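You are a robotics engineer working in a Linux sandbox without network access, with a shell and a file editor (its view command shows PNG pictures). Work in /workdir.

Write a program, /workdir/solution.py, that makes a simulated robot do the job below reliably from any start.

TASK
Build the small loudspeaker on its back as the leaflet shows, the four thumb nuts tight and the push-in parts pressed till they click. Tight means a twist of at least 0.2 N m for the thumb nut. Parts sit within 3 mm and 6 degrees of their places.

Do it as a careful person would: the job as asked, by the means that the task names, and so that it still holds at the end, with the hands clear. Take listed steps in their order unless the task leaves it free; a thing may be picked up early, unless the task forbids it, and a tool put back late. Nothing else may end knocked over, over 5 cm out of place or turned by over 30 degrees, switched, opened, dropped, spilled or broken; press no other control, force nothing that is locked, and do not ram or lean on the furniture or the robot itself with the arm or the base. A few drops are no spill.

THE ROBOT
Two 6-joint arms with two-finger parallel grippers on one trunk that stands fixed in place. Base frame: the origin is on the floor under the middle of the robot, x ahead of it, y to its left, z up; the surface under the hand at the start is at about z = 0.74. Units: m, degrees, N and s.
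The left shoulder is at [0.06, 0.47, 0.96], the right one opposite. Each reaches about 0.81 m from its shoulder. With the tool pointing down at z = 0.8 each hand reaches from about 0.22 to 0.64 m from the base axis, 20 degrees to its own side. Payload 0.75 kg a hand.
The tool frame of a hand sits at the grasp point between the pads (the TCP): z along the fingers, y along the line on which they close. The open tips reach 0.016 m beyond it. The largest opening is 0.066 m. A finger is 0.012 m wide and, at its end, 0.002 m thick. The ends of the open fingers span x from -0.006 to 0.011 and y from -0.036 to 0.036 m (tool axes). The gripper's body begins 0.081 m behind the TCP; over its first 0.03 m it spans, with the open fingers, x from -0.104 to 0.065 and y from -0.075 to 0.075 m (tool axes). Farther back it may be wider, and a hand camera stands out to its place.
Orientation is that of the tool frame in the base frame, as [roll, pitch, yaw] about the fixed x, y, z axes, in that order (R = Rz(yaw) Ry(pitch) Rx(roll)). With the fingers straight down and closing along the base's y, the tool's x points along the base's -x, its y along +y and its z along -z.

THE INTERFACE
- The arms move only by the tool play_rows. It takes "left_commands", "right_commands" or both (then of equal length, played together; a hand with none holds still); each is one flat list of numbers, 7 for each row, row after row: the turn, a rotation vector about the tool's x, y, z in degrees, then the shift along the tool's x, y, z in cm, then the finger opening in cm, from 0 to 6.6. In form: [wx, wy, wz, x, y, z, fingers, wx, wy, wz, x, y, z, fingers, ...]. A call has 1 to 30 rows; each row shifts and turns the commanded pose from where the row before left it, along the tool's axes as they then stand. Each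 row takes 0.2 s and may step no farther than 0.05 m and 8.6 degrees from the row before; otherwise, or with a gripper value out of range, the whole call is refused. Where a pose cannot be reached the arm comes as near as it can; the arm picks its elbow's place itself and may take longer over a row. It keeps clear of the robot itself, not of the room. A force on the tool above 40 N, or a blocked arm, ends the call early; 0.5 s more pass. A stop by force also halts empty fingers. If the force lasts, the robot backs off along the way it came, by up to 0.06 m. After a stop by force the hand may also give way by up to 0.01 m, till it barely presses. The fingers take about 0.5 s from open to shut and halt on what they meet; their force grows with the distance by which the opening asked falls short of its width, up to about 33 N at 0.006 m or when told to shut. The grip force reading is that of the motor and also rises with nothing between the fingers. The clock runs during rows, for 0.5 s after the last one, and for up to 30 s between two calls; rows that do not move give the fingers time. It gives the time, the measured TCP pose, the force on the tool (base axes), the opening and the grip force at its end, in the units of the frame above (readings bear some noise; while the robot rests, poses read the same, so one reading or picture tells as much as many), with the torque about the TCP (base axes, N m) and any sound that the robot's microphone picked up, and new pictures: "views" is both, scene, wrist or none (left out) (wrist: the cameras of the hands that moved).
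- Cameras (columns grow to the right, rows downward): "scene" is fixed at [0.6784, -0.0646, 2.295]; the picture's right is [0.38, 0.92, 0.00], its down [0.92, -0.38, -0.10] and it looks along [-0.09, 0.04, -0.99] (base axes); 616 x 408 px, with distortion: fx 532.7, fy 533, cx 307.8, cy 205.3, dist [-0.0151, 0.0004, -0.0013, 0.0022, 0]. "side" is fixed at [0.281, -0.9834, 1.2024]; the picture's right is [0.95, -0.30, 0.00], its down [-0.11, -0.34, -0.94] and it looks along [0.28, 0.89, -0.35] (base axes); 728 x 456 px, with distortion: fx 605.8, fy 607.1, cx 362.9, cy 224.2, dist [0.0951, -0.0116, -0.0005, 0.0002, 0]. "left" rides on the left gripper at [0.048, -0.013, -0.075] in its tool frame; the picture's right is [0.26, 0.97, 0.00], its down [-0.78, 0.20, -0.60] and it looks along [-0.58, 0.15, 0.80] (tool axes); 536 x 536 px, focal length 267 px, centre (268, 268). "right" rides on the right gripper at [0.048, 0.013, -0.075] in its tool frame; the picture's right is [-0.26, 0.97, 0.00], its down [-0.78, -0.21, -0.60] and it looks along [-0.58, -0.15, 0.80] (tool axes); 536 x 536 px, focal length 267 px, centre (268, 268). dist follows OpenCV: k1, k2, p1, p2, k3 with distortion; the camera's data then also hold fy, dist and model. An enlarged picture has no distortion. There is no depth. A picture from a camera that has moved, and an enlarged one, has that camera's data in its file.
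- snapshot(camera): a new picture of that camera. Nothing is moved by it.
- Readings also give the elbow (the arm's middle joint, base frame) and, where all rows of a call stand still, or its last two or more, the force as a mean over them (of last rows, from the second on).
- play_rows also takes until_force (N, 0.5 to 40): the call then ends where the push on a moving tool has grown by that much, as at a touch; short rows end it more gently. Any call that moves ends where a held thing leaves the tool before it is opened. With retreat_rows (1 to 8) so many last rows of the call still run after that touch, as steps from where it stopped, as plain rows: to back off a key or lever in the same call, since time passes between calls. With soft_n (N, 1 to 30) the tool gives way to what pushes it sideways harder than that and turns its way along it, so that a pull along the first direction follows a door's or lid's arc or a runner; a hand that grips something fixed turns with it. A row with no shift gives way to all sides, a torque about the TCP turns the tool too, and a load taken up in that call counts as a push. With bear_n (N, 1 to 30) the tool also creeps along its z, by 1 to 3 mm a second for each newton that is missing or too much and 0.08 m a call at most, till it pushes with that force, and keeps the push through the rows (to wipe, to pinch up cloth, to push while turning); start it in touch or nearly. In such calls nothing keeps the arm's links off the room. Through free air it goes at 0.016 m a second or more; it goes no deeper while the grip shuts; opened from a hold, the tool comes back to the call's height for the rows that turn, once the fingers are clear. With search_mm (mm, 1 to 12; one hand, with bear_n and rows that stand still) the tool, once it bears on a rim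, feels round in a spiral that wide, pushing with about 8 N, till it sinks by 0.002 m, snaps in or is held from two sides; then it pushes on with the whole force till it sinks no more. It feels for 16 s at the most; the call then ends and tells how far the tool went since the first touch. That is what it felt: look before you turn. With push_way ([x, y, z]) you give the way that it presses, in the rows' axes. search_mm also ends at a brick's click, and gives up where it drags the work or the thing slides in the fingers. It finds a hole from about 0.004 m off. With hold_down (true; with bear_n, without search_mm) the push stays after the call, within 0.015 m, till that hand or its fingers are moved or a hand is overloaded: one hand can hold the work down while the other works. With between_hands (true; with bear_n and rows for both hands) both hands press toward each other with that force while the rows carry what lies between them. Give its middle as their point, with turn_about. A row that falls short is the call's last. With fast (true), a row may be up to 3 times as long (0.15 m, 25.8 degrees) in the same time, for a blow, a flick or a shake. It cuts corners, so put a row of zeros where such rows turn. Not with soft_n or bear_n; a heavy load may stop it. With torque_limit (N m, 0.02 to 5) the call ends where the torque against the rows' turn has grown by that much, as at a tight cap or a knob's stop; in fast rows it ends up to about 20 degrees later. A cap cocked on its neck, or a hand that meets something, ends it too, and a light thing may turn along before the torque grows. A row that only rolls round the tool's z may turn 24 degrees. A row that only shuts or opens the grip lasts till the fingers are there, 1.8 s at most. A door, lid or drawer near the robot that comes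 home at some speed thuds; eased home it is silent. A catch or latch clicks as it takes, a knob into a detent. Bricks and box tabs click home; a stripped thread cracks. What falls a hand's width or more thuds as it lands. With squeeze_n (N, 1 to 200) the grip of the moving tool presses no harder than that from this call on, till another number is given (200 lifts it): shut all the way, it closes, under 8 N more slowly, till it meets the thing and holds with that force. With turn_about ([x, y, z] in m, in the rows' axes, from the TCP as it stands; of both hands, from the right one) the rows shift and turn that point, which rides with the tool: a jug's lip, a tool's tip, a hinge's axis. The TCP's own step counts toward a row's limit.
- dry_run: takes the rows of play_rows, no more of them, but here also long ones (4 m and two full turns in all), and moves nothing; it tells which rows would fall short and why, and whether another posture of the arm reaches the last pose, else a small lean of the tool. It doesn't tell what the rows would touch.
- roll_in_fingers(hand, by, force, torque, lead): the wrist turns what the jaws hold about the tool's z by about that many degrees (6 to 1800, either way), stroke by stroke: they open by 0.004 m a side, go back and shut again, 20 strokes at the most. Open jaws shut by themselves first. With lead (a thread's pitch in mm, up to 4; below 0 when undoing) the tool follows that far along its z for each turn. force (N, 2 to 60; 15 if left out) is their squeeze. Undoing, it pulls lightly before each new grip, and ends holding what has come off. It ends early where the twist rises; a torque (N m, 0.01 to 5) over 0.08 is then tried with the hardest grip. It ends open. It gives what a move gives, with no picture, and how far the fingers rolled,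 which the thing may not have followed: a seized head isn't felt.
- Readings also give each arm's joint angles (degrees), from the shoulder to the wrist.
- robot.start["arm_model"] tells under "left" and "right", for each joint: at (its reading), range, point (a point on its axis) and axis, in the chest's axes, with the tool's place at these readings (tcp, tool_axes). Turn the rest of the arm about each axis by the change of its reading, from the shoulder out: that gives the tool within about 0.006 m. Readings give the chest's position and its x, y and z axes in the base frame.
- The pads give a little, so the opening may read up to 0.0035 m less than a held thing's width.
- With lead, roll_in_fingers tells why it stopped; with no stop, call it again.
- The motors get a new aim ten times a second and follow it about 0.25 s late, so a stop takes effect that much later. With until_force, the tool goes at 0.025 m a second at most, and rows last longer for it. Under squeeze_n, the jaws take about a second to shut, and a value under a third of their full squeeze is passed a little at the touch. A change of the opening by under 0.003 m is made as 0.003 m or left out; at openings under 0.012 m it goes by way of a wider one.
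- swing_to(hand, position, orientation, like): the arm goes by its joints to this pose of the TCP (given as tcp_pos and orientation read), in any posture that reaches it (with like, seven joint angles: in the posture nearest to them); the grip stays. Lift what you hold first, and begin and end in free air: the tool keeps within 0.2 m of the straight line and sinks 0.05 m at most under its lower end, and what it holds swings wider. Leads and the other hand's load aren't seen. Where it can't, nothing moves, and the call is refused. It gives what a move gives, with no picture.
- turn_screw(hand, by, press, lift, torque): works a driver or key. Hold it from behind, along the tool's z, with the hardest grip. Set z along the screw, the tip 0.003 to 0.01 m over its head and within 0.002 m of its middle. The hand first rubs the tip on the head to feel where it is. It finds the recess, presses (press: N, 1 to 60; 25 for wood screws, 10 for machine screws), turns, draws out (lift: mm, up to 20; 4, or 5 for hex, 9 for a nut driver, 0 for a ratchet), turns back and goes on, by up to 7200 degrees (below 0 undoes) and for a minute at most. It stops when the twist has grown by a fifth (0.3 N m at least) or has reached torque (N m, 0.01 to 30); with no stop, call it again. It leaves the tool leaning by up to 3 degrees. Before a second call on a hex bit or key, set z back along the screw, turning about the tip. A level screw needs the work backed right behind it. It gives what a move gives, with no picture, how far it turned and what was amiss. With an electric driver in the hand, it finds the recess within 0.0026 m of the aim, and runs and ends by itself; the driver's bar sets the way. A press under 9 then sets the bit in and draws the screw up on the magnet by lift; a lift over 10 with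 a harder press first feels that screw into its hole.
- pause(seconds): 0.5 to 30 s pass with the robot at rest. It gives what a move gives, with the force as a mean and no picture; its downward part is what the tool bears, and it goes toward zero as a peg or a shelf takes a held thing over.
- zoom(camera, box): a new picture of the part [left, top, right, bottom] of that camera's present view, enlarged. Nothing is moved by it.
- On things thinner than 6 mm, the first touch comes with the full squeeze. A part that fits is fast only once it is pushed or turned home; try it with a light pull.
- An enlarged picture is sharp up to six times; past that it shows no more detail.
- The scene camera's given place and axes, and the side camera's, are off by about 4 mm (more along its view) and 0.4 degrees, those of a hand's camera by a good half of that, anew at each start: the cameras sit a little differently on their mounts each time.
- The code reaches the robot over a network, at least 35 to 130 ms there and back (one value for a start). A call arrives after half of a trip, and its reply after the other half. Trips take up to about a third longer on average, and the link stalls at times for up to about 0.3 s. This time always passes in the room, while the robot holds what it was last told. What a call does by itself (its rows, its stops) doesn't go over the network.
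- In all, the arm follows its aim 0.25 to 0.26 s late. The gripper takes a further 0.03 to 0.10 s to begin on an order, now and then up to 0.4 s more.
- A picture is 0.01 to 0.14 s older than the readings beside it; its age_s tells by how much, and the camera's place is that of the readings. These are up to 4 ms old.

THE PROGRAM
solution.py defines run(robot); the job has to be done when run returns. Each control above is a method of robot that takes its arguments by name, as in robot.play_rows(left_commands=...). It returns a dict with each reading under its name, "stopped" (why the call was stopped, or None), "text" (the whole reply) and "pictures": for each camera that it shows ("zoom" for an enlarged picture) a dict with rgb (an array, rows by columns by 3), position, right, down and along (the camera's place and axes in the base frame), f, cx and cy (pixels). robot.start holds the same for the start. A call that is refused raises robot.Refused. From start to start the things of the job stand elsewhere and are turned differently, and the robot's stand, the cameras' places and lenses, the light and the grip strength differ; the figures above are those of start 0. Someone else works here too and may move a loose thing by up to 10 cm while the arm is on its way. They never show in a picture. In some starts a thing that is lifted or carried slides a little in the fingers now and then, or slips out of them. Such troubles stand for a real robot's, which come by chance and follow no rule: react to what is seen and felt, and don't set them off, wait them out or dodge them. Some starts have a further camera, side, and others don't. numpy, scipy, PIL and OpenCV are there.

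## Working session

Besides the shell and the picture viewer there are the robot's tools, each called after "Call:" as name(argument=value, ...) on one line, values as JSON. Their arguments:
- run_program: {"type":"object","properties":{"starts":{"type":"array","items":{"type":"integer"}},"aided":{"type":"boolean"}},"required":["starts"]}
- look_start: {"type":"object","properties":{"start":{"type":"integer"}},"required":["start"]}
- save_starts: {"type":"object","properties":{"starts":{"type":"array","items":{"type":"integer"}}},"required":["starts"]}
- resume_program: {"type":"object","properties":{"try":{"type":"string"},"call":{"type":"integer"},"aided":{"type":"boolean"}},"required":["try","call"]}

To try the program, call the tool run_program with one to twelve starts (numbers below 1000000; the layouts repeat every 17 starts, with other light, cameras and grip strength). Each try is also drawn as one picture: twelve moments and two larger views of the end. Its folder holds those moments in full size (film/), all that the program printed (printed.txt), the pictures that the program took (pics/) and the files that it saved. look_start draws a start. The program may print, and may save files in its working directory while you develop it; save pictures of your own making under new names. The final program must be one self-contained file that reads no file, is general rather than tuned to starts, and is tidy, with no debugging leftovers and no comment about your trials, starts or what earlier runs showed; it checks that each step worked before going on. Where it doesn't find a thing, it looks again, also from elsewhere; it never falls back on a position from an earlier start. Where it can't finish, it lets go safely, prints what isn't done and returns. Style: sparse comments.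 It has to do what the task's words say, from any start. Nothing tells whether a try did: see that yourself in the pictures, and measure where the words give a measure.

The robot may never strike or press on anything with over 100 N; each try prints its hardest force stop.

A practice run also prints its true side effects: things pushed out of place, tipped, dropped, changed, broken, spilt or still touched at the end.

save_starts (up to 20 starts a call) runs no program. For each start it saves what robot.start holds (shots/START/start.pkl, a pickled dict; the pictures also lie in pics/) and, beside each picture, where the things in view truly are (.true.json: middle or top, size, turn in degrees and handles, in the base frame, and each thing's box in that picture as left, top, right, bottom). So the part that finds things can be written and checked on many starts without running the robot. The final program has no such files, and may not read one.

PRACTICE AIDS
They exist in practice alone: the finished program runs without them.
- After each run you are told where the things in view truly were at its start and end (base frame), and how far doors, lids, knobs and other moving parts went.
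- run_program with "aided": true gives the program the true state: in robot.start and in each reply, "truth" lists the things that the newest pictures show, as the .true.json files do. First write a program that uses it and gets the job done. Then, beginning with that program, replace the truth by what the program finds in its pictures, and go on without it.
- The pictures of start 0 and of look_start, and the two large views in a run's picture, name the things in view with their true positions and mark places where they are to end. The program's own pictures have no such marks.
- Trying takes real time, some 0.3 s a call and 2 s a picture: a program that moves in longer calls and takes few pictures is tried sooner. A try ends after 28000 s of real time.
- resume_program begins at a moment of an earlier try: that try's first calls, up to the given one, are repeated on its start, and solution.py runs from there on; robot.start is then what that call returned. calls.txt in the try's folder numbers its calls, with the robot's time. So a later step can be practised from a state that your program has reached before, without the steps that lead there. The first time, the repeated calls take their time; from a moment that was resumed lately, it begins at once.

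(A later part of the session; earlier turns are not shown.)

```bash
cd /workdir; cat src/g_plan.py
```

```text
# ---------------------------------------------------------------- planning

ROOM = np.array([[0.21, -0.52], [0.68, 0.56]])
CELL = 0.004
TILTS = np.radians([0, -10, 10, -20, 20, -28, 28, -35, 35, -41, 41, -47, 47])
REGRASP = 1.6
GYRATION = 0.085  # the mean lever of the table's friction on the cabinet


class Grasp:
    """An arm, a grip, and the tool's pose in the part's frame before and after the fingers shut."""

    def __init__(self, arm, grip, taking, tool, tilt, cost):
        self.arm, self.grip, self.taking, self.tool, self.tilt, self.cost = arm, grip, taking, tool, tilt, cost


def cheapest(options, surcharge, tries=400, slack=0.0):
    """Of (cost, option) pairs the best, or one within slack of it, with a surcharge that is slow to work out."""
    best = (np.inf, None)
    for cost, option in sorted(options, key=lambda o: o[0])[:tries]:
        if cost + slack >= best[0]:
            break
        best = min(best, (cost + surcharge(option), option), key=lambda o: o[0])
    return best


def glide(start, goal, share):
    """The cabinet's pose on its way over the table, clear of the robot's stand."""
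    step = offset(goal, start) * share
    T = nudged(start, step * (1, 1, 0, 0, 0, 1))
    return shifted(T, EX * max(0, STAND[0] + 0.02 - apply(T, CLOUDS["cabinet"])[:, 0].min()))


def cramped(cabinet):
    """Whether the cabinet is so near the robot's stand that the baffle might come down on that."""
    return cabinet.footprint[:, 0].min() < STAND[0] + 0.003


class Bench:
    """What lies where, and how the hands can get at it."""

    def __init__(self, arms):
        self.arms, self.parts, self.reserved = arms, [], []
        self.clutter, self.unseen = np.zeros((0, 2)), None

    def of_kind(self, kind):
        return [p for p in self.parts if p.kind == kind]

    def loose(self, kind=None):
        return [p for p in self.parts if not p.fitted and p.kind != "cabinet" and kind in (None, p.kind)]

    def missing(self, kind):
        return max(0, STOCK[kind][0] - len(self.of_kind(kind)))

    def others(self, view, *skip):
        """The bodies that may hide the first of these parts."""
        box = view.project(apply(skip[0].pose, skip[0].cloud))[0]
        seen = [(p, view.project(apply(p.pose, p.cloud))[0]) for p in self.parts if p not in skip]
        return [(p.shape, p.pose) for p, uv in seen if (uv.min(0) < box.max(0)).all() and (uv.max(0) > box.min(0)).all()]

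    def clearance(self, X, skip):
        room = [0.06, np.maximum(X[:, 0] - STAND[0], X[:, 2] - STAND[1]).min()]
        for part in self.parts:
            near = X[np.linalg.norm(X - part.place, axis=1) < np.linalg.norm(part.cloud, axis=1).max() + 0.06]
            if part not in skip and len(near):
                room.append(part.shape.distance(apply(inv(part.pose), near)))
        return min(room)

    def crowding(self, T, opening, skip, least=0.002):
        X = apply(T, hand_cloud(opening))
        room = min(self.clearance(X, skip), X[:len(BODY), 2].min() - TABLE - 0.006)
        cost = (max(0, 0.016 - room) / 0.01) ** 2 + (max(0, 0.007 - room) / 0.003) ** 2
        return np.inf if room < least else cost + max(0, X[:, 1].max() - 0.61) * 30

    def grasps(self, part, arms):
        """All grasps within the arms' range, with a cost that leaves out how crowded they are."""
        found, up = [], part.pose[:3, 2] if part.upright else EZ
        across = unit(np.cross(EZ, part.pose[:3, 2]))
        floor = TABLE if part.seat is None else apply(part.pose, part.cloud)[:, 2].min() + 0.001
        for grip in GRIPS[part.kind] if part.upright else GRIPS_LYING.get(part.kind, ()):
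            if part.upright:
                headings = range(0, 180, 15) if grip.heading is None else [grip.heading]
                lines = [part.pose[:3, :3] @ level(a * DEG) for a in headings]
            else:
                lines = [np.cross(across, EZ) if grip.heading == AXIAL else across]
            point = apply(part.pose, grip.point)
            for line, sign, tilt in itertools.product(lines, (-1, 1), TILTS[np.abs(TILTS) <= grip.lean]):
                y, z = sign * line, turn(line * tilt) @ -up
                R = np.c_[np.cross(y, z), y, z]
                T = pose(point - R @ PAD, R)
                T = shifted(T, EZ * max(0, floor + 0.002 - apply(T, FINGER_CLOUD)[:, 2].min()))
                for arm, twist in itertools.product(arms, grip.skews):
                    taking = inv(part.pose) @ pose(point, turn(EZ * twist)) @ shifted(T, -point)
                    cost = arm.strain(part.pose @ taking, WEIGHT.get(part.kind, 0)) + abs(tilt) + grip.penalty + 3 * abs(twist)
                    if cost < np.inf:
                        found.append(Grasp(arm, grip, taking, inv(part.pose) @ T, tilt, cost))
        return found

    def grasp_crowding(self, part, grasp, least=0.002):
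        return self.crowding(part.pose @ grasp.taking, grasp.grip.opening, [part], least)

    def varied_grasps(self, part):
        """The best few grasps for each arm and tilt."""
        every, chosen = sorted(self.grasps(part, self.arms), key=lambda g: g.cost), []
        for arm, tilt in itertools.product(self.arms, set(np.abs(TILTS))):
            alike = [g for g in every if g.arm is arm and abs(g.tilt) == tilt][:24]
            for grasp in alike:
                grasp.cost += self.grasp_crowding(part, grasp)
            chosen += sorted((g for g in alike if g.cost < np.inf), key=lambda g: g.cost)[:4]
        return chosen

    def seat_for(self, part, grasp, work, seat):
        """The cost of seating a part with this grasp, and its pose in the cabinet's frame."""
        def options():
            yaws = np.arange(0, 360, 15) if part.round else (0, 180) if part.kind == "block" else (0,)
            if part.kind == "nut":
                yaws = [grasp.arm.joints(work @ pose(seat) @ grasp.tool)[5] / DEG + STROKE - 5]
            for yaw in yaws:
                S = pose(seat, turn(EZ * yaw * DEG))
                T = work @ S @ grasp.tool
                outward = (S @ grasp.tool)[:2, 0] @ seat[:2] / 0.1
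                high = shifted(T, EZ * (FIRST_TOUCH[part.kind] * MM - seat[2] + 0.008))
                yield grasp.arm.strain(high) + 0.4 * (1.3 - outward), S

        skip = [part, *self.of_kind("baffle")]
        return cheapest(options(), lambda S: min(2, 0.3 * self.crowding(work @ S @ grasp.tool, grasp.grip.opening, skip)))

    def direct(self, part, work, seat):
        """A grasp with which an arm can both take the part and seat it, or None; less choosy after each move."""
        if not part.upright:
            return None
        least, lean = 0.002 if part.visited or part.seat is not None else 0.006, 0.4 * (len(part.visited) > 2)
        grasps = self.grasps(part, self.fitters(part.kind, work, seat))
        options = [(g.cost, g) for g in grasps if g.grip.penalty == 0 and abs(g.tilt) <= lean * (part.kind == "baffle")]
        return cheapest(options, lambda g: self.grasp_crowding(part, g, least) + self.seat_for(part, g, work, seat)[0])[1]

    def fitters(self, kind, work, seat):
        reach = {arm: arm.radius(apply(work, seat + GRIPS[kind][0].point)) for arm in self.arms}
        return [arm for arm in self.arms if reach[arm] < max(0.578, min(reach.values()) + 1e-6)]

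    def free_room(self, skip):
        """Gives a function that tells how far points on the table are from the nearest thing but these."""
        def cells(p):
            return np.round((p[..., :2] - ROOM[0] + 0.1) / CELL).astype(np.int32)

        free = np.ones(cells(ROOM[1] + 0.1)[::-1], np.uint8)
        for part in self.parts:
            if part not in skip:
                corners = cells(part.footprint)
                cv2.fillConvexPoly(free, corners, 0)
                cv2.polylines(free, [corners], True, 0, 9 if part.kind == "cabinet" else 1)
        at = cells(self.clutter)
        at = at[((at >= 0) & (at < free.shape[::-1])).all(1)]
        free[at[:, 1], at[:, 0]] = 0
        if self.unseen is not None and skip[0].kind != "baffle":
            cv2.fillConvexPoly(free, cells(self.unseen), 0)
        for area in self.reserved:
            cv2.fillConvexPoly(free, cells(area), 0)
            cv2.polylines(free, [cells(area)], True, 0, 9)
        distance = cv2.distanceTransform(free, cv2.DIST_L2, 5) * CELL

        def room(p):
            at = np.clip(cells(p), 0, np.array(free.shape[::-1]) - 1)
            inside = ((p[..., :2] > ROOM[0]) & (p[..., :2] < ROOM[1])).all(-1)
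            return distance[at[..., 1], at[..., 0]] * inside

        return room

    def work_left(self, p, axis, fitters):
        """How much more handling a part needs that rests at p with its axis pointing this way."""
        def fetch(r):
            near = (np.clip(r - 0.51, 0, None) / 0.07) ** 2 + (np.clip(0.33 - r, 0, None) / 0.05) ** 2
            return np.where(r < 0.565, near, REGRASP * (1 + (r > 0.67)) + 6 * (r - 0.5))

        if axis[2] > 0.9:
            return np.min([fetch(arm.radius(p)) for arm in fitters], axis=0)
        return REGRASP + np.min([fetch(arm.radius(p + 0.17 * axis)) + 0.5 * REGRASP * (arm not in fitters)
                                 + (unit((arm.shoulder - p)[..., :2]) @ axis[:2]) ** 2 for arm in self.arms], axis=0)

    def relay(self, part, fitters):
        """A grasp and a resting pose on the table from which the part is easier to fit; None if there is none.

        The baffle may be given a place that has to be cleared first.
        """
        movable = [p for p in self.loose() if part.kind == "baffle" and p is not part]
        grasps, room, bare = self.varied_grasps(part), self.free_room([part]), self.free_room([part, *movable])
        spots = np.array([(x, y, 0) for x in np.arange(0.23, 0.66, 0.015) for y in np.arange(-0.5, 0.55, 0.015)])
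        stood = pose(EZ * TABLE, turn_onto(part.pose[:3, 2], EZ) @ part.pose[:3, :3])
        options, now = [], self.work_left(part.place, part.pose[:3, 2], fitters)
        lying = shifted(part.pose, np.r_[-part.place[:2], TABLE - apply(part.pose, part.cloud)[:, 2].min()])
        for rest, yaw in itertools.product([stood] + [lying] * (not part.upright), np.radians(np.arange(0, 360, 20))):
            rest = flat_pose(0, 0, 0, yaw) @ rest
            rim = outline_of(apply(rest, part.cloud))
            rim = np.vstack([rim * k + np.roll(rim, 1, axis=0) * (1 - k) for k in np.arange(0, 1, 0.06)])
            footprint = np.unique(np.round(np.vstack([rim * k for k in (1, 0.7, 0.4, 0.1)]) / CELL), axis=0) * CELL
            gap = room(spots[:, None, :2] + footprint).min(1)
            covered = sum((np.abs((p.place - spots) @ rest[:3, :2]) < part.cloud[:, :2].max(0) + p.cloud[:, :2].max() + 0.016)
                          .all(1) for p in movable) * (gap <= 0.012)
            if movable:
                gap = np.where(covered, bare(spots[:, None, :2] + footprint).min(1), gap)
            left = self.work_left(spots, rest[:3, 2], fitters)
            tried = sum(np.linalg.norm((spots - p)[:, :2], axis=1) < 0.04 for p in part.visited)
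            cost = (np.where(gap > 0.012, (np.clip(0.045 - gap, 0, None) / 0.03) ** 2, np.inf) + REGRASP * covered + tried
                    + left + 1.5 * (left > REGRASP) + 5 * (left > max(now - 1, 0.8))
                    + np.linalg.norm((spots - part.place)[:, :2], axis=1))
            for grasp in grasps:
                T = rest @ grasp.tool
                wrist = spots + T[:3, 3] - WRIST * T[:3, 2] - grasp.arm.shoulder
                far = np.linalg.norm(wrist, axis=1)
                total = cost + np.where((far < 0.594) & (far > 0.3), (np.clip(far - 0.56, 0, None) / 0.05) ** 2, np.inf)
                if T[2, 2] < -0.55:
                    for k in np.argsort(total)[:24:3]:
                        options.append((total[k] + grasp.cost, (grasp, shifted(rest, spots[k]))))

        def next_grasp(rest):
            moved = Part(part.kind, rest)
            if moved.upright:
                last = self.work_left(moved.place, EZ, fitters) < REGRASP
                useful = [g for g in self.grasps(moved, fitters if last else self.arms) if g.grip.penalty == last * g.tilt == 0]
            else:
                useful = [g for g in self.grasps(moved, self.arms) if g.tool[2, 2] < -0.55]
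            crowding = cheapest([(g.cost, g) for g in useful],
                                lambda g: self.crowding(rest @ g.taking, g.grip.opening, [part]), 12)[0]
            return min(3, 0.3 * crowding)

        def surcharge(option):
            grasp, rest = option
            cost = grasp.arm.strain(rest @ grasp.tool, WEIGHT.get(part.kind, 0))
            if cost < np.inf:
                cost += self.crowding(rest @ grasp.tool, grasp.grip.opening, [part])
            if cost < np.inf:
                key = rest.round(3).tobytes()
                onward[key] = onward[key] if key in onward else next_grasp(rest)
                cost += onward[key]
            return cost

        onward = {}
        return cheapest(options, surcharge, 1500, 0.35)[1]

    def site(self, cabinet, inertia):
        """Where the cabinet should stand so that the hands reach all its seats from straight above."""
        def reach_cost(arm, p):
            r = arm.radius(p)
            return np.inf if r > 0.572 else (max(0, r - 0.53) / 0.05) ** 2

        owners = {kind: [min(self.arms, key=lambda arm: arm.radius(p.place)) for p in self.loose(kind)] for kind in GRIPS}

        def fitting_cost(T):
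            total = 0
            for kind, seat in SEATS:
                handover = 5 * REGRASP if kind == "baffle" else REGRASP
                point = apply(T, np.array(seat) * MM + GRIPS[kind][0].point)
                total += min(reach_cost(arm, point) + handover * np.mean([o is not arm for o in owners[kind]] or [0])
                             for arm in self.arms)
            return total

        staying = 30 * max(0, cabinet.place[0] - STAND[0] - 0.11) + 20 * cramped(cabinet) - inertia
        options = [(fitting_cost(cabinet.pose) + staying, cabinet.pose)]
        for yaw, y in itertools.product(np.radians([90, 270]), np.arange(-0.2, 0.2, 0.01)):
            T = flat_pose(0, y, TABLE, yaw)
            T = shifted(T, EX * (STAND[0] + 0.025 - apply(T, cabinet.cloud)[:, 0].min()))
            options.append((fitting_cost(T) + 1.5 * abs(offset(T, cabinet.pose)[5]), T))

        def surcharge(T):
            return sum(10 if p.kind == "baffle" else 0.7 * REGRASP for p in self.in_the_way(self.swept(cabinet, T)))

        return cheapest(options, surcharge)[1]

    def swept(self, cabinet, goal):
        way = [apply(glide(cabinet.pose, goal, k), cabinet.cloud) for k in np.linspace(0, 1, 7)]
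        return outline_of(np.vstack([*way, apply(goal, cabinet.cloud * (1.09, 1.15, 1))]))

    def in_the_way(self, area):
        return [part for part in self.loose()
                if max(cv2.pointPolygonTest(area, p.tolist(), True) for p in part.footprint) > -0.012]

    def haul(self, cabinet, goal):
        """The grasp on a wall that takes the cabinet farthest toward its site, and the poses on that way."""
        way = [glide(cabinet.pose, goal, k) for k in np.linspace(0, 1, 11)]
        (dx, dy, *_, angle), options = offset(goal, cabinet.pose), []
        for grasp in self.grasps(cabinet, self.arms):
            strains = list(itertools.takewhile(np.isfinite, (grasp.arm.strain(T @ grasp.tool) for T in way)))
            x, y, _ = way[5][:3, :3] @ grasp.grip.point
            wrench = abs(GYRATION ** 2 * angle - x * dy + y * dx) / norm([dx, dy, GYRATION * angle])
            if len(strains) > 1:
                cost = grasp.cost + 1.5 * max(strains) + 0.6 * (len(way) - len(strains)) + 6 * wrench
                options.append((cost, (grasp, way[:len(strains)])))
        return cheapest(options, lambda o: max(self.crowding(T @ o[0].tool, 0.03, [cabinet]) for T in o[1][::2]))[1]
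```

```bash
cd /workdir; sed -n 262,285p src/j_job.py; cat src/c_parts.py; cat src/e_kin.py; cat src/z_debug.py; cat lg.sh tr.sh
```

```text
            if part.kind != "baffle" or not self.make_room(Part(part.kind, rest).footprint, site, part):
                break
        log("RELAY", part.kind, grasp.arm.side, "tilt", grasp.tilt / DEG, "pen", grasp.grip.penalty, part.place, rest[:3, 3], rest[:3, 2])  #D
        self.take(part, grasp)
        self.lift(grasp.arm)
        self.put_down(grasp.arm, rest)
        part.visited.append(part.place)

    def clear_hands(self):
        """Sets back whatever a hand still holds, and lifts the hands."""
        for arm in self.arms:
            if arm.load and (arm.load is self.cabinet or arm.load.seat is not None or arm.snags > 1):
                self.let_go(arm)
            elif arm.load:
                arm.snags += 1
                arm.rise(0.03)
                self.put_down(arm, arm.origin)
            elif not arm.parked:
                arm.set_fingers(max(arm.opening, arm.gap + 0.012))
                arm.rise(0.03)

    def haul(self, grasp, way):
        """Draws the cabinet along. Its wall lags askew in the fingers, by an angle that their opening tells."""
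        arm, cabinet = grasp.arm, self.cabinet

WOOD, PLY, WALNUT, SLATE = (185, 140, 85), (175, 132, 80), (85, 58, 48), (72, 70, 75)
STEEL, BRASS, SHADED, COPPER, RED = (215, 210, 200), (205, 145, 25), (90, 62, 20), (150, 70, 25), (185, 52, 38)
GREEN, YELLOW, WHITE, FOAM = (55, 110, 62), (220, 170, 45), (225, 208, 185), (165, 150, 132)
BLACK, DARK, CONE, ALLOY, MIRROR = (55, 51, 49), (22, 20, 17), (138, 143, 124), (190, 182, 170), (170, 135, 88)
CORNERS = list(itertools.product((-1, 1), repeat=2))
STUDS = [(114 * i, 64 * j) for i, j in CORNERS]
RIM, FACE = 72, 84


def cabinet_shape():
    s = Shape().box((0, 0), (237, 137), (0, 10.3), PLY)
    for k in (-1, 1):
        s.box((0, 74.2 * k), (260, 11.6), (0, RIM), WALNUT).box((124.2 * k, 0), (11.6, 136.8), (0, RIM), WALNUT)
        s.box((28.5 * k - 50, 0), (3.5, 98.5), (10.3, 15.8), PLY)
    for k in (-1, 0, 1):
        s.box((-50, 47.5 * k), (53.5, 3.5), (10.3, 15.8), PLY)
    for i, j in CORNERS:
        s.box((111.4 * i, 61.4 * j), (14, 14), (10.3, 71.6), PLY)
        s.lathe((114 * i, 64 * j), (2.4, 71.6, STEEL), (2.4, 90, STEEL), (0, 91, None))
        s.lathe((72 + 28 * i, 19.3 * j), (4.5, 10.3, WHITE), (4.5, 17, WHITE), (0, 17, None))
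        if j < 0:
            s.lathe((72 + 28 * i, -19.3), (2.2, 17, WHITE), (2.2, 24.4, WHITE), (0, 24.4, None))
    return s


def covered_shape():
    """The cabinet as it looks under the baffle: of one colour with the baffle's sides, and dark within."""
    s = Shape().box((0, 0), (260, 160), (0, RIM - 0.1), SLATE).box((0, 0), (236, 136), (RIM - 1, RIM), DARK)
    for stud in STUDS:
        s.lathe(stud, (2.4, 71.6, STEEL), (2.4, 90, STEEL), (0, 91, None))
    return s


SHAPES = {
    "cabinet": cabinet_shape(),
    "covered": covered_shape(),
    "baffle": Shape()
    .box((0, 0), (260, 160), (0, 12), SLATE,
         [(x, y, 3.6) for x, y in STUDS] + [(-50, 0, 45.1), (58, 0, 18.7), (30, 50, 13.5), (30, -50, 13.5)])
    .lathe((108, 0), (4.8, 12, STEEL), (4.8, 14.2, STEEL), (2.4, 14.2, STEEL), (2.4, 24, STEEL), (0, 24, None)),
    "board": Shape()
    .box((0, 0), (72, 55), (0, 2.5), GREEN, [(28, -19, 3), (-28, -19, 3)])
    .box((27, 9), (7.9, 24), (2.5, 9.4), WHITE)
    .lathe((-27, 12), (5.4, 2.5, YELLOW), (5.4, 14.3, YELLOW), (0, 14.3, None))
    .lathe((0, 0), (16, 2.5, BLACK), (16, 4.7, BLACK), (14.7, 4.7, COPPER), (14.7, 23, BLACK), (16, 23, BLACK),
           (16, 25, BLACK), (0, 25, None)),
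    "block": Shape().box((0, 0), (49.4, 40.4), (0, 23.7), FOAM),
    "nut": Shape().lathe((0, 0), (9, 0, SHADED), (9, 4.5, SHADED), (13.05, 4.5, BRASS), (12.8, 14, BRASS),
                         (3.25, 14, BLACK), (3.25, 0, None)),
    "woofer": Shape().lathe((0, 0), (30, 0, BLACK), (30, 14, BLACK), (44, 44.5, BLACK), (54, 44.5, BLACK),
                            (54, 48.5, BLACK), (41, 48.5, DARK), (34.1, 46.3, CONE), (10.8, 40, COPPER),
                            (10.8, 61, COPPER), (7, 68, COPPER), (0, 71, None)),
    "tweeter": Shape().lathe((0, 0), (18.2, 0, MIRROR), (18.2, 30, ALLOY), (24.7, 30, ALLOY), (24.7, 30.5, ALLOY),
                             (22.5, 32, ALLOY), (10.6, 27, BLACK), (0, 28.7, None)),
    "vent": Shape().lathe((0, 0), (10, 0, RED), (11.9, 0, RED), (13.1, 1.8, RED), (13.1, 42.3, RED), (17, 42.3, RED),
                          (17, 51.4, RED), (13.9, 51.4, (90, 20, 12)), (10, 0, None)),
    "knob": Shape().lathe((0, 0), (8.6, 0, (95, 78, 60)), (7.9, 10.9, WHITE), (7.6, 19, WHITE), (0, 19, None)),
}


def fingers_shape(gap, whole=True):
    s = Shape()
    for k in (-1, 1):
        tip, middle, knee, root = ((z, xs, k * (gap / 2 / MM + np.array(ys))) for z, xs, ys in FINGER)
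        s.wedge(tip, middle)
        if whole:
            s.wedge(middle, knee).wedge(knee, root)
    return s


FINGER = [(15.2, (-1, 8.6), (0, 2.3)), (-20, (-13.6, 15.8), (3.4, 17.3)), (-44, (-22, 24), (5.3, 29)),
          (-81, (-25, 29), (7, 33))]
CLOUDS = {kind: np.vstack([shape.outline(EZ, lambda _: 0.015)[0], np.reshape(shape.lines, (-1, 3))])
          for kind, shape in SHAPES.items()}
BODY = np.array([p for xs, ys, zs in [((-25, 0, 30), range(-75, 76, 15), (-81,)),
                                      ((45, 65), (-25, -8, 8, 25), (-66, -85, -105)),
                                      ((-45, -65, -88, -110), (-24, 0, 24), (-100, -125))]
                 for p in itertools.product(xs, ys, zs)]) * MM
FINGER_CLOUD = fingers_shape(0).outline(EZ, lambda _: 0.009)[0]


def hand_cloud(gap):
    return np.vstack([BODY, FINGER_CLOUD + np.sign(FINGER_CLOUD[:, 1:2] + 1e-9) * EY * gap / 2])


class Grip:
    """Where the pads meet a part (mm) and the heading along which they close (None: any; AXIAL: along z).

    A grip with a penalty serves only to move the part nearer, not to fit it.
    """

    def __init__(self, point, heading, width, squeeze=200, penalty=0.0, spare=20, lean=50, skew=0):
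        self.point, self.heading, self.width = np.array(point) * MM, heading, width * MM
        self.opening, self.squeeze, self.penalty = min(width + spare, 66) * MM, squeeze, penalty
        self.lean, self.skews = lean * DEG, {0, -skew * DEG, skew * DEG}


AXIAL = "axial"
PAD, TIP = np.array([3, 0, 8.5]) * MM, np.array([3, 0, 15.2]) * MM
GRIPS = {
    "cabinet": [*(Grip((x, 74.2 * k, 56), 90, 11.6, spare=26, lean=30) for x in (-70, 0, 70) for k in (-1, 1)),
                *(Grip((124.2 * k, 0, 56), 0, 11.6, spare=26, lean=30) for k in (-1, 1))],
    "board": [*(Grip((0, 0, 16), heading, 29.4) for heading in (90, 70, 110)), Grip((0, 0, 24), None, 32, 25, 0.7)],
    "block": [Grip((0, 0, 18.5), 0, 49.4, 20), Grip((0, 0, 15), 90, 40.4, 20, 0.1, spare=26, skew=18)],
    "baffle": [Grip((17.2, 0, 7), 0, 44.2, spare=16, lean=21),
               *(Grip((3.3, 33.3 * k, 7), 32 * k, 35.8, 200, 1, spare=12, lean=21) for k in (-1, 1)),
               *(Grip((-50, 62.5 * k, 7), 90, 35, 200, 2) for k in (-1, 1)),
               *(Grip((30, 71.7 * k, 7), 90, 16.5, 200, 2.2, spare=12, lean=29) for k in (-1, 1)),
               Grip((103.4, 0, 7), 0, 53.3, 200, 2.4, lean=36), Grip((-112.5, 0, 7), 0, 35, 200, 2.6)],
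    "nut": [Grip((0, 0, 10), None, 26, 25)],
    "woofer": [Grip((0, 0, 53), None, 21.6)],
    "tweeter": [Grip((0, 0, 30), None, 50)],
    "vent": [Grip((0, 0, 51), None, 34)],
    "knob": [Grip((0, 0, 14), None, 16.2)],
}
GRIPS_LYING = {
    "vent": [Grip((0, 0, 47), None, 34), Grip((0, 0, 27), None, 26.2, 25, 1.5, skew=22),
             Grip((0, 0, 25.7), AXIAL, 51.4, 25, 2)],
    "nut": [Grip((0, 0, 10.5), None, 25, skew=15), Grip((0, 0, 7), AXIAL, 14, 25, 1, skew=15)],
    "knob": [Grip((0, 0, 10), None, 16.2, skew=22), Grip((0, 0, 9.5), AXIAL, 19, 25, 1, skew=18)],
}
# In the leaflet's order: where each part's foot goes, in the cabinet's frame (mm).
SEATS = [("board", (72, 0, 17)), ("block", (-50, -23.75, 10.3)), ("block", (-50, 23.75, 10.3)),
         ("baffle", (0, 0, RIM)), *(("nut", (*STUDS[k], FACE)) for k in (0, 3, 1, 2)),
         ("tweeter", (58, 0, FACE - 21.5)), ("woofer", (-50, 0, FACE - 44.5)),
         ("vent", (30, -50, FACE - 42.3)), ("vent", (30, 50, FACE - 42.3)), ("knob", (108, 0, FACE + 2.2))]
# Height of each part's foot when it first meets the work (mm).
FIRST_TOUCH = {"board": 24.4, "block": 15.8, "baffle": 91, "nut": 91, "tweeter": FACE, "woofer": FACE - 36,
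               "vent": FACE, "knob": RIM + 24}
WEIGHT = {"baffle": 3.7, "woofer": 7.0}
# The parts that click in: height of the face that the fingertips may press on, and their opening for it (mm).
PUSH_IN = {"board": (25, 0), "tweeter": (31.5, 42), "woofer": (70, 0), "vent": (51.4, 28.5), "knob": (19, 0)}
# Degrees by which a part is turned to and fro to find its seat.
TWIST = {"board": 4, "block": 4, "baffle": 1.5}
# Degrees by which a seated part may seem to lean.
SLANT = {"board": 3.5, "block": 5.5, "baffle": 2.8}
# The wrist's range for a stroke on a nut, how far a nut surely runs free and how far in all (degrees).
STROKE, FREE_RUN, THREAD = 157, 1800, 2180


class Part:
    """A part and its pose; one that is in or on the cabinet also has a seat, its pose in the cabinet's frame."""

    def __init__(self, kind, T, seat=None):
        self.kind, self.pose, self.shape, self.cloud = kind, T, SHAPES[kind], CLOUDS[kind]
        self.seat, self.fitted, self.visited = seat, False, []

    @property
    def place(self):
        return self.pose[:3, 3]

    @property
    def upright(self):
        return self.pose[2, 2] > 0.7

    @property
    def round(self):
        return not self.shape.boxes

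    @property
    def slant(self):
        return SLANT.get(self.kind, 9) * DEG

    @property
    def footprint(self):
        return outline_of(apply(self.pose, self.cloud))

    def begun(self, seat):
        """Whether it lies in this seat, or is a nut on its stud or a push-in part in its hole."""
        if self.seat is None:
            return False
        miss, rim = self.miss(self.seat, pose(seat)), FIRST_TOUCH[self.kind] * MM - seat[2]
        height = rim + 0.002 if self.kind == "nut" else rim - 0.002 if self.kind in PUSH_IN else 0.002
        return norm(miss[:2]) < 0.003 and miss[2] < height and norm(miss[3:5]) < 1.2 * self.slant

    def miss(self, T, place):
        """How far a pose is off a place, at the part's top, which is seen best."""
        top = pose(EZ * GRIPS[self.kind][0].point[2])
        return offset(T @ top, place @ top)

# ---------------------------------------------------------------- arm kinematics

SHOULDER = {"left": np.array([0.06, 0.47, 0.96]), "right": np.array([0.06, -0.47, 0.96])}
UPPER, FORE, WRIST = np.array([0.06, 0.0, 0.3]), 0.3, 0.1997
AXES = (EZ, EY, EY, EX, EY, EX)
HAND_AXES = np.array([[0.0, 0, 1], [0, 1, 0], [-1, 0, 0]])
LIMITS = np.radians([[-150, -60, -60, -100, 15, -166], [150, 68, 70, 100, 120, 166]])


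def forward(side, q):
    """Tool pose and its Jacobian for joint angles q (the elbow reads 0 at a right angle)."""
    p, R, points, axes = SHOULDER[side], np.eye(3), [], []
    for angle, axis, link in zip(q, AXES, (0 * EX, UPPER, FORE * EX, 0 * EX, WRIST * EX, 0 * EX)):
        points.append(p)
        axes.append(R @ axis)
        R = R @ turn(axis * angle)
        p = p + R @ link
    return pose(p, R @ HAND_AXES), np.c_[np.cross(axes, p - np.array(points)), axes].T


def inverse(side, T):
    """Joint angles for a tool pose, with the arm stretched toward it if it is too far."""
    w = T[:3, 3] - WRIST * T[:3, 2] - SHOULDER[side]
    upper, far = norm(UPPER), norm(w)
    lift = np.arccos(np.clip((upper ** 2 + far ** 2 - FORE ** 2) / (2 * upper * far), -1, 1))
    bend = np.arccos(np.clip((far ** 2 - upper ** 2 - FORE ** 2) / (2 * upper * FORE), -1, 1))
    slope = np.arctan2(w[2], norm(w[:2])) + lift
    heading, shoulder = bearing(w), np.arctan2(UPPER[2], UPPER[0]) - slope
    M = (turn(EZ * heading) @ turn(EY * (bend - slope))).T @ T[:3, :3] @ HAND_AXES.T
    return np.array([heading, shoulder, bend - slope - shoulder, np.arctan2(M[1, 0], -M[2, 0]),
                     np.arccos(np.clip(M[0, 0], -1, 1)), np.arctan2(M[0, 1], M[0, 2])])



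import pickle, time, base64, traceback
np.set_printoptions(precision=3, suppress=True, linewidth=200)
FITS, CALLS, CAP = [], [0], [1700]
LOG = []
def log(*a):
    LOG.append(' '.join(str(np.round(x, 3) if isinstance(x, (float, np.ndarray)) else x) for x in (CALLS[0], *a)))
def flush():
    open('log.txt', 'w').write('\n'.join(LOG) + '\n'); pickle.dump(FITS, open('fits.pkl', 'wb'))
def register():
    import sys, types
    m = sys.modules['sol'] = types.ModuleType('sol')
    for k, v in list(globals().items()):
        if isinstance(v, type) and v.__module__ == __name__: v.__module__ = 'sol'; setattr(m, k, v)
def resume(robot):
    register()
    if not RESUME: return None
    job = pickle.loads(base64.b64decode(RESUME[1])); CALLS[0] = RESUME[0]; attach(job, robot); return job
def log_fit(view, shape, prior, fit, others):
    name = lambda s: ([k for k, v in SHAPES.items() if v is s] + ['fingers'])[0]
    d = offset(fit.pose, prior)
    log('fit', len(FITS), name(shape), 'q', round(fit.quality, 2), 'n', fit.count, *mmdeg(d))
    FITS.append(dict(call=CALLS[0], key=view.key, camera=view.camera, kind=name(shape), prior=prior, pose=fit.pose, quality=fit.quality,
                     gap=view.arm.gap if view.arm else None, tool=view.arm.pose if view.arm else None, others=[(name(s), T) for s, T in others]))
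KIND = {'speaker cabinet': 'cabinet', 'damping block': 'block', 'speaker baffle': 'baffle', 'crossover board': 'board', 'thumb nut': 'nut', 'woofer': 'woofer', 'tweeter': 'tweeter', 'bass vent': 'vent', 'level knob': 'knob'}
def truepose(t):
    k = KIND[t['name']]; c = np.array(t['centre'])
    if t['tilt'] > 45:
        R = turn(EZ * (t['yaw'] + 180) * DEG) @ turn(EY * t['tilt'] * DEG); return pose(c - R[:, 2] * t['size'][2] / 2, R)
    return flat_pose(c[0], c[1], c[2] - t['size'][2] / 2 if k == 'baffle' else t['foot_top_z'][0], t['yaw'] * DEG)
class Counted:
    def __init__(s, robot): s.robot, s.start, s.Refused, s.truth = robot, robot.start, robot.Refused, robot.start.get('truth')
    def __getattr__(s, n):
        def f(**kw):
            CALLS[0] += 1
            r = getattr(s.robot, n)(**kw)
            if r.get('truth'): s.truth = r['truth']
            if r.get('time_s', 0) > CAP[0]: raise TimeoutError('overtime')
            return r
        return f
def checkpoint(job, tag):
    robot = job.robot
    for o in (job, *job.arms): o.robot = None
    for p in job.bench.parts + [a.lost for a in job.arms if a.lost]: p.shape = None
    pickle.dump(job, open(f'ck_{CALLS[0]}.pkl', 'wb'))
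    attach(job, robot)
    log('CHECKPOINT', tag); flush()
def attach(job, robot):
    for o in (job, *job.arms): o.robot = robot
    for p in job.bench.parts + [a.lost for a in job.arms if a.lost]: p.shape = SHAPES[p.kind]
    if job.anchor is not job.cabinet: job.cabinet.shape = SHAPES['covered']
def truth_of(job, kind, near=None):
    L = [t for t in job.robot.truth or [] if KIND.get(t['name']) == kind]
    if near is not None: L = sorted(L, key=lambda t: norm(t['centre'] - near))[:1]
    for t in L: log('TRUTH', kind, t['centre'], t['yaw'], t['tilt'], t['foot_top_z'])
def mmdeg(d): return [' '.join('%.1f' % x for x in v).join('[]') for v in (d[:3] * 1000, d[3:] / DEG)]
def log_call(arm, r):
    extra = [l for l in r['text'].splitlines() if not l.startswith(('left_', 'right_', 'chest', 'time_s')) or len(l) > 90]
    extra = [l for l in extra if 'joints allow' not in l and l.strip()]
    log('call', arm.side[0], r['time_s'], (arm.reading[:3, 3] * 1000).round(1), round(arm.gap * 1000, 1), r[arm.side + '_ft_force'], r[arm.side + '_ft_torque'][2], r[arm.side + '_joint angles'][-1], *extra)

def run(robot):
    robot = Counted(robot); t0 = time.process_time()
    job = resume(robot) or Job(robot)
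    try:
        try:
            if job.cabinet is None: job.prepare()
            elif job.done == 0: job.persist(job.move_cabinet)
            job.assemble()
        except Trouble as trouble: print(f"Not done ({trouble}): " + ", ".join(kind for kind, _ in SEATS[job.done:]))
        checkpoint(job, 'end')
        job.leave()
    except Exception: log(traceback.format_exc()); print(traceback.format_exc()[-300:])
    print('troubles', sum('TROUBLE' in l for l in LOG), 'cpu', round(time.process_time() - t0))
    flush()
#!/bin/bash
# lg.sh run start from to [grep -v pattern]
awk -v a=$3 -v b=$4 '$1+0>=a && $1+0<=b' runs/$1_start$2/log.txt | grep -v "${5:-offsets}" | sed 's/the commanded pose is now the measured one/CMD=MEAS/; s/(the readings are from after the stop)//' | cut -c1-${W:-170}
#!/bin/bash
# tr.sh runprefix: the steps and troubles of each start
for d in runs/$1*; do echo "== $d"; grep -h "TROUBLE\|SLID\|NOT SEEN\|NO CLICK\|SEARCHED\|TOP PRESS\|AGAIN\|REFUSED\|SWING ST\|AT SEAT" $d/log.txt | sed "s/\['.*line [0-9]*, in \([a-z_]*\).*line [0-9]*, in \([a-z_]*\).*/(\1 \2)/; s/TROUBLE/!!/; s/  */ /g" | cut -c1-${W:-110} | tr '\n' ';'; echo; done
```

```bash
cd /workdir; W=200 ./lg.sh 033 86 160 200 "offsets"; ls runs/033_start86
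```

```text
160 fit 39 block q 0.8 n 131 [0.4 -1.4 -0.4] [-0.3 -0.3 -0.3]
161 call r 227.0 [ 487.3 -190.7  768.2] 66.0 [3.8, 2.2, 3.6] -0.04 94.8
161 descend miss [-0.4 0.4 0.8] [0.0 0.0 0.1] lead [-0.1 -0.4  0.2 -0.1 -0.3 -0.1]
162 call r 228.3 [ 487.2 -191.   766.8] 49.1 [2.9, 2.6, 6.3] 0.07 94.6
162 GRIP block gap 49.1 width 49.4
163 call r 229.5 [ 487.5 -190.3  801.1] 49.1 [-2.1, -1.8, -6.3] 0.01 94.8
163 rise [0.6 0.3 1.3] [0.1 -0.1 -0.3]
164 fit 40 block q 0.75 n 190 [0.3 -0.6 -0.6] [-1.4 -0.5 0.0]
164 hold block [ 1.9 -0.  27. ] [ 0.026  0.005 -1.   ]
165 call r 231.9 [ 486.2 -190.1  889.3] 49.1 [-1.4, -1.9, -5.9] -0.03 94.7
165 rise [-0.4 -0.1 1.5] [0.1 -0.1 -0.0]
166 call r 235.3 [321.1 -32.8 882.7] 49.1 [-2.7, -6.8, 0.3] 0.01 -118.7
167 fit 41 block q 0.6 n 184 [-0.1 -0.5 -3.7] [-0.7 0.9 0.2]
167 fit 42 block q 0.8 n 181 [-0.5 -0.1 -5.8] [-0.5 0.6 0.2]
167 SLID [-0.5 -0.1 -5.8] [-0.5 0.6 0.2]
167 hold block [ 2.  -0.1 32.2] [ 0.012 -0.008 -1.   ]
167 fit 43 cabinet q 0.76 n 416 [-0.1 -1.4 0.2] [0.1 -0.1 -0.1]
167 MISS block [-1.6 -2.8 88.9] [-2.1 -0.3 -0.0]
167 TRUTH block [0.326, -0.03, 0.863] -89.0 3 [0.849, 0.876]
168 call r 238.7 [322.8 -31.5 793.5] 49.1 [2.9, 4.4, 3.3] 0.02 -119.3
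168 descend miss [0.1 0.1 -0.5] [0.1 0.0 -0.3] lead [-0.1 -0.4  0.1 -0.2 -0.2 -0.3]
169 fit 44 block q 0.77 n 177 [0.1 0.1 -0.1] [-0.0 -0.2 0.0]
169 hold block [ 2.  -0.1 32.2] [ 0.008 -0.008 -1.   ]
169 fit 45 cabinet q 0.83 n 401 [-0.2 -0.3 -0.2] [-0.1 0.2 -0.0]
169 MISS block [-1.6 0.1 -0.9] [0.3 -0.4 -0.2]
169 TRUTH block [0.325, -0.027, 0.773] -89.0 2 [0.76, 0.786]
170 call r 241.5 [322.4 -31.  793.7] 49.1 [0.6, 3.1, 4.3] -0.03 -119.8
170 descend miss [-0.4 0.0 -0.1] [-0.1 -0.1 0.2] lead [-0.2 -0.4  0.2 -0.1 -0.3 -0.2]
171 fit 46 block q 0.77 n 177 [0.1 0.1 -0.1] [-0.0 -0.2 0.0]
171 hold block [ 2.  -0.2 32.3] [ 0.008 -0.009 -1.   ]
171 fit 47 cabinet q 0.84 n 411 [-0.1 -0.3 -0.3] [-0.1 0.1 -0.0]
171 MISS block [-2.1 0.4 -0.7] [-0.1 -0.0 0.2]
171 TRUTH block [0.325, -0.027, 0.773] -89.0 2 [0.76, 0.786]
172 call r 244.3 [322.8 -32.2 793. ] 49.1 [2.5, 3.2, 4.4] -0.02 -119.9
172 descend miss [-0.0 -1.0 -0.7] [-0.1 0.0 0.1] lead [-0.1 -0.4  0.  -0.1 -0.2 -0.2]
173 fit 48 block q 0.81 n 178 [0.1 0.1 -0.1] [0.1 -0.2 -0.0]
173 hold block [ 2.1 -0.2 32.2] [ 0.008 -0.007 -1.   ]
173 fit 49 cabinet q 0.81 n 397 [-0.2 -0.4 0.0] [-0.1 0.1 -0.0]
173 MISS block [-1.6 -1.0 -1.0] [0.1 0.0 0.1]
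173 TRUTH block [0.325, -0.028, 0.773] -89.0 2 [0.76, 0.785]
174 call r 247.1 [322.4 -30.8 794. ] 49.1 [2.1, 3.5, 4.8] -0.04 -119.8
174 descend miss [-0.3 0.4 0.1] [0.2 0.1 -0.1] lead [-0.1 -0.4  0.  -0.1 -0.2 -0.1]
175 fit 50 block q 0.77 n 179 [0.1 0.1 -0.1] [-0.0 -0.2 0.0]
175 hold block [ 2.  -0.2 32.3] [ 0.008 -0.009 -1.   ]
175 fit 51 cabinet q 0.82 n 409 [-0.2 -0.4 -0.1] [-0.1 0.1 -0.0]
175 MISS block [-2.0 0.5 -0.5] [-0.0 0.1 0.0]
175 TRUTH block [0.325, -0.027, 0.773] -89.0 2 [0.761, 0.786]
176 call r 249.9 [322.6 -31.2 793.6] 49.1 [1.7, 4.1, 3.9] 0.0 -119.9
176 descend miss [-0.1 0.1 -0.2] [0.0 0.2 -0.0] lead [-0.1 -0.4  0.1 -0.2 -0.2 -0.1]
177 fit 52 block q 0.77 n 176 [0.1 0.1 -0.1] [-0.1 -0.2 0.1]
177 hold block [ 2.  -0.1 32.3] [ 0.007 -0.011 -1.   ]
177 fit 53 cabinet q 0.84 n 410 [-0.1 -0.2 -0.2] [-0.1 0.1 -0.0]
177 MISS block [-1.9 0.0 -0.8] [-0.1 0.2 0.1]
177 TRUTH block [0.325, -0.027, 0.773] -89.0 2 [0.76, 0.786]
178 call r 252.8 [322.6 -32.1 792.7] 49.1 [-0.3, 1.3, 2.7] -0.02 -120.0
178 descend miss [-0.1 -0.8 -1.0] [-0.2 0.1 0.1] lead [-0.1 -0.4  0.  -0.2 -0.2 -0. ]
179 fit 54 block q 0.8 n 177 [0.1 0.1 -0.1] [0.0 -0.3 0.0]
179 hold block [ 2.1 -0.2 32.2] [ 0.007 -0.008 -1.   ]
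179 fit 55 cabinet q 0.84 n 391 [-0.0 0.0 -0.0] [-0.1 0.1 -0.0]
179 MISS block [-2.0 -1.1 -1.4] [-0.0 0.1 0.1]
179 TRUTH block [0.325, -0.029, 0.772] -89.0 2 [0.759, 0.785]
180 call r 254.4 [322.7 -32.5 784.5] 49.1 [2.4, 4.1, 3.1] -0.02 -120.0
180 FED block 1.216 limit 2.0
181 call r 255.3 [323.  -32.5 782.4] 49.1 [3.5, 5.0, 10.0] 0.01 -120.2
181 FED block -0.871 limit 2.0
182 fit 56 block q 0.75 n 148 [0.1 -0.3 0.4] [0.1 0.2 -0.1]
182 hold block [ 2.1  0.2 31.8] [ 0.016 -0.007 -1.   ]
182 fit 57 cabinet q 0.87 n 422 [-0.1 0.1 -0.1] [-0.0 0.1 -0.0]
182 MISS block [-1.5 -1.3 -0.5] [0.3 0.4 0.1]
182 TRUTH block [0.325, -0.029, 0.762] -89.0 1 [0.75, 0.775]
183 call r 256.8 [321.8 -34.8 776.2] 66.0 [3.1, 5.3, 2.7] -0.02 -120.2
184 call r 258.0 [321.2 -34.7 802.9] 66.0 [-1.2, -2.4, -5.8] -0.04 -120.0
184 rise [-0.2 -0.1 0.5] [0.0 -0.0 -0.2]
185 fit 58 cabinet q 0.88 n 482 [-0.1 -0.5 0.6] [0.0 -0.2 -0.2]
185 fit 59 block q 0.9 n 117 [-0.2 -0.8 -0.1] [-0.1 -0.0 0.2]
185 SEATED block 0.897 [-0.3 -0.8 -0.1] [-0.1 -0.0 0.2] []
185 TRUTH block [0.326, -0.028, 0.762] -89.0 0 [0.75, 0.774]
185 TRUTH cabinet [0.302, 0.022, 0.785] 91.0 0 [0.74, 0.831]
185 CHECKPOINT block
185 TROUBLE no hand can get at the block ['  File "solution.py", line 1910, in install', '    arm, S = self.fetch(kind, seat)', '             ~~~~~~~~~~^^^^^^^^^^^^', '  File "solution.py", line 1705,
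186 call r 259.6 [321.3 -34.5 804.3] 66.0 [-0.4, -0.8, -5.4] -0.05 -120.0
187 call r 260.8 [320.9 -34.3 838. ] 66.0 [-1.9, -2.2, -6.2] -0.07 -120.0
187 rise [0.0 -0.0 0.7] [0.0 -0.0 -0.1]
188 call r 263.1 [  55.5 -179.7  982.9] 66.0 [2.2, 10.7, 1.0] 0.02 1.5
197 fit 60 cabinet q 0.88 n 661 [0.0 0.4 0.2] [-0.1 0.2 0.1]
197 cand baffle [ 0.769 -0.415] [np.float64(1.37), np.float64(1.0)]
197 cand baffle [ 0.766 -0.436] [np.float64(0.84), np.float64(0.67)]
197 cand baffle [ 0.814 -0.387] [np.float64(0.8), np.float64(0.63)]
197 cand baffle [ 0.815 -0.488] [np.float64(0.72), np.float64(0.59)]
197 found baffle [ 0.769 -0.415  0.748] [0.05  0.081 0.995] 1.37
197 cand woofer [0.371 0.275] [np.float64(1.35)]
197 cand woofer [ 0.873 -0.684] [np.float64(0.54)]
197 cand woofer [0.208 0.585] [np.float64(0.39)]
197 found woofer [0.371 0.275 0.74 ] [-0. -0.  1.] 1.35
197 cand vent [0.52  0.253] [np.float64(1.34), np.float64(1.09)]
197 cand vent [0.483 0.472] [np.float64(1.4), np.float64(1.11)]
197 cand vent [0.533 0.517] [np.float64(0.78), np.float64(0.72)]
197 cand vent [0.495 0.454] [np.float64(0.62), np.float64(0.53)]
197 cand vent [0.524 0.272] [np.float64(0.72), np.float64(0.66)]
197 cand vent [0.453 0.226] [np.float64(0.72), np.float64(0.64)]
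197 cand vent [0.498 0.239] [np.float64(0.88)]
197 cand vent [0.504 0.49 ] [np.float64(0.93)]
197 cand vent [0.492 0.482] [np.float64(0.9)]
197 cand vent [0.499 0.238] [np.float64(0.86)]
197 cand vent [0.475 0.223] [np.float64(0.91)]
197 cand vent [ 0.576 -0.53 ] [np.float64(0.57)]
197 found vent [0.483 0.472 0.753] [0.715 0.693 0.087] 1.4
197 found vent [0.52  0.253 0.753] [-0.827 -0.556  0.087] 1.34
197 cand tweeter [0.526 0.151] [np.float64(1.25)]
197 cand tweeter [0.645 0.019] [np.float64(0.88)]
197 cand tweeter [0.749 0.171] [np.float64(0.72)]
197 cand tweeter [ 0.74  -0.202] [np.float64(0.71)]
197 found tweeter [0.526 0.151 0.74 ] [-0. -0.  1.] 1.25
197 cand block [0.647 0.019] [np.float64(1.37)]
197 cand block [0.761 0.176] [np.float64(0.86)]
197 found block [0.647 0.019 0.74 ] [-0. -0.  1.] 1.37
197 cand nut [ 0.593 -0.544] [np.float64(1.33)]
197 cand nut [ 0.439 -0.36 ] [np.float64(1.24)]
197 cand nut [ 0.399 -0.31 ] [np.float64(1.21)]
197 cand nut [ 0.315 -0.36 ] [np.float64(1.11)]
197 cand nut [ 0.734 -0.214] [np.float64(0.56)]
197 cand nut [0.744 0.184] [np.float64(0.52)]
197 found nut [ 0.593 -0.544  0.74 ] [ 0. -0.  1.] 1.33
197 found nut [ 0.439 -0.36   0.74 ] [ 0. -0.  1.] 1.24
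197 found nut [ 0.399 -0.31   0.74 ] [ 0. -0.  1.] 1.21
197 found nut [ 0.315 -0.36   0.74 ] [ 0. -0.  1.] 1.11
197 cand knob [0.457 0.174] [np.float64(1.25)]
197 cand knob [0.741 0.188] [np.float64(0.64)]
197 cand knob [ 0.731 -0.219] [np.float64(0.66)]
197 found knob [0.457 0.174 0.74 ] [-0. -0.  1.] 1.25
197 TROUBLE no hand can get at the block ['  File "solution.py", line 1910, in install', '    arm, S = self.fetch(kind, seat)', '             ~~~~~~~~~~^^^^^^^^^^^^', '  File "solution.py", line 1705,
calls.txt
ck_122.pkl
ck_185.pkl
ck_233.pkl
ck_38.pkl
ck_84.pkl
film
film.png
fits.pkl
log.txt
pics
printed.txt
solution.py
survey_11.png
survey_140.png
survey_197.png
survey_206.png
survey_215.png
survey_224.png
survey_233.png
survey_38.png
```

```bash
cd /workdir; cat sim_plan.py; cat t37.py | head -30; grep -h "found block\|RELAY\|HAUL\|INSTALL" runs/033_start86/log.txt | head -20
```

```text
"""plans the whole job on true poses through Job's own fetch/relay/move_cabinet, with the handling stubbed"""
exec(open('t37.py').read().split("if __name__")[0])
log=lambda *a:None
truth_of=lambda *a:None
def take(self,part,g): g.arm.load=part; g.arm.grasp=g; self.note=f'{part.kind}>{g.arm.side[0]}{abs(g.tilt)/DEG:.0f}'+(f'({g.grip.penalty})' if g.grip.penalty else '')
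def put_down(self,arm,rest): out.append(self.note); lines.append(([arm.load.place,rest[:3,3]],COL[arm.load.kind])); arm.load.pose=rest; arm.load=None
def haul(self,g,way): out.append(f'haul:{g.arm.side[0]}{len(way)}'); self.cabinet.pose=way[-1]
Job.take,Job.put_down,Job.haul,Job.lift=take,put_down,haul,lambda s,a:None
ims=[]
for n in sys.argv[1:] or range(17):
    t0=time.time(); out=[]; lines=[]
    if str(n).isdigit():
        R=FakeRobot(int(n)); j=Job(R); j.bench.parts=true_parts(int(n)); j.cabinet=j.anchor=j.bench.of_kind('cabinet')[0]
        j.bench.unseen=next((p.footprint for p in j.bench.loose('baffle')),None)
    else: j=load_job(n); j.bench.reserved=[]
    B=j.bench; first=[Part(p.kind,p.pose) for p in B.parts]
    try:
        if j.done==0: j.move_cabinet()
        for kind,seat in SEATS[j.done:]:
            if not B.loose(kind): out.append(kind+' missing'); continue
            arm,S=j.fetch(kind,np.array(seat)*MM); p=arm.load; arm.load=None; p.fitted=True; p.seat=S; p.pose=j.cabinet.pose@S; out.append(kind.upper()[:2]+arm.side[0]+('t' if arm.grasp.tilt else ''))
    except Trouble as t: out.append('!! '+str(t))
    print(n,j.cabinet.place[:2],'moves',sum('>' in o for o in out),' '.join(out),round(time.time()-t0),'s',flush=True)
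    ims.append(plan_picture(first+[j.cabinet],lines,label=str(n)[-12:]))
sheet(ims,4)
exec(open('/workdir/dev.py').read())
import types
log_fit=lambda *a:None
L=[]
log=lambda *a:L.append(a)
def load_job(f):
    m=sys.modules['sol']=types.ModuleType('sol')
    for k,v in list(globals().items()):
        if isinstance(v,type): setattr(m,k,v)
    j=pickle.load(open(f,'rb'))
    for p in j.bench.parts: p.shape=SHAPES[p.kind]
    if j.anchor is not j.cabinet: j.cabinet.shape=SHAPES['covered']
    return j
if __name__=='__main__':
  for a in sys.argv[1:]:
    s,c=a.split(':'); d='runs/030_start'+s; c=int(c)
    ck=max(int(x.split('_')[-1][:-4]) for x in glob.glob(d+'/ck_*') if int(x.split('_')[-1][:-4])<=c)
    j=load_job(f'{d}/ck_{ck}.pkl'); v,F=survey_view(d,c); j.set_work(F['pose']); sv=Survey(v)
    work=[p for p in j.bench.parts if p.fitted or p is j.cabinet]
    for kind in ('nut','tweeter','woofer','vent','knob') if j.anchor is not j.cabinet else ('board','block'):
        L.clear(); t=time.time(); r=sv.find_on_work(kind,j.cabinet,(FACE if j.anchor is not j.cabinet else 15.8)*MM,work,np.array(SEATS[j.done][1])*MM)
        best=[l for l in L if l[-1]][:1]
        print(a,SEATS[j.done][0],'|',kind,len(r),[(round(l[2],2),l[3],(l[4]*1000).round(),round(l[5],1)) for l in best],round(time.time()-t),'s')
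38 found block [ 0.646 -0.073  0.74 ] [-0.  0.  1.] 1.36
38 found block [0.561 0.01  0.74 ] [-0. -0.  1.] 1.35
38 RELAY woofer left tilt 0.0 pen 0.0 [0.359 0.126 0.74 ] [0.365 0.28  0.74 ] [0. 0. 1.]
52 RELAY knob left tilt 0.0 pen 0.0 [0.401 0.015 0.74 ] [0.455 0.175 0.74 ] [0. 0. 1.]
68 HAUL right [-0.124  0.     0.056] -10.0 11
84 RELAY board left tilt 35.0 pen 0.0 [0.66  0.116 0.74 ] [0.545 0.34  0.74 ] [ 0. -0.  1.]
101 INSTALL board left [0.547 0.337 0.74 ]
122 RELAY block right tilt -41.0 pen 0.0 [0.561 0.01  0.74 ] [ 0.47  -0.155  0.74 ] [-0.  0.  1.]
140 found block [0.647 0.019 0.74 ] [-0. -0.  1.] 1.37
140 found block [ 0.647 -0.074  0.74 ] [-0.  0.  1.] 1.36
140 RELAY block right tilt -41.0 pen 0.0 [ 0.647 -0.074  0.74 ] [ 0.485 -0.185  0.74 ] [0. 0. 1.]
155 INSTALL block right [ 0.487 -0.186  0.74 ]
197 found block [0.647 0.019 0.74 ] [-0. -0.  1.] 1.37
206 found block [0.648 0.019 0.74 ] [-0. -0.  1.] 1.35
215 found block [0.648 0.019 0.74 ] [-0. -0.  1.] 1.35
224 found block [0.648 0.019 0.74 ] [-0. -0.  1.] 1.35
233 found block [0.648 0.019 0.74 ] [-0. -0.  1.] 1.36
```

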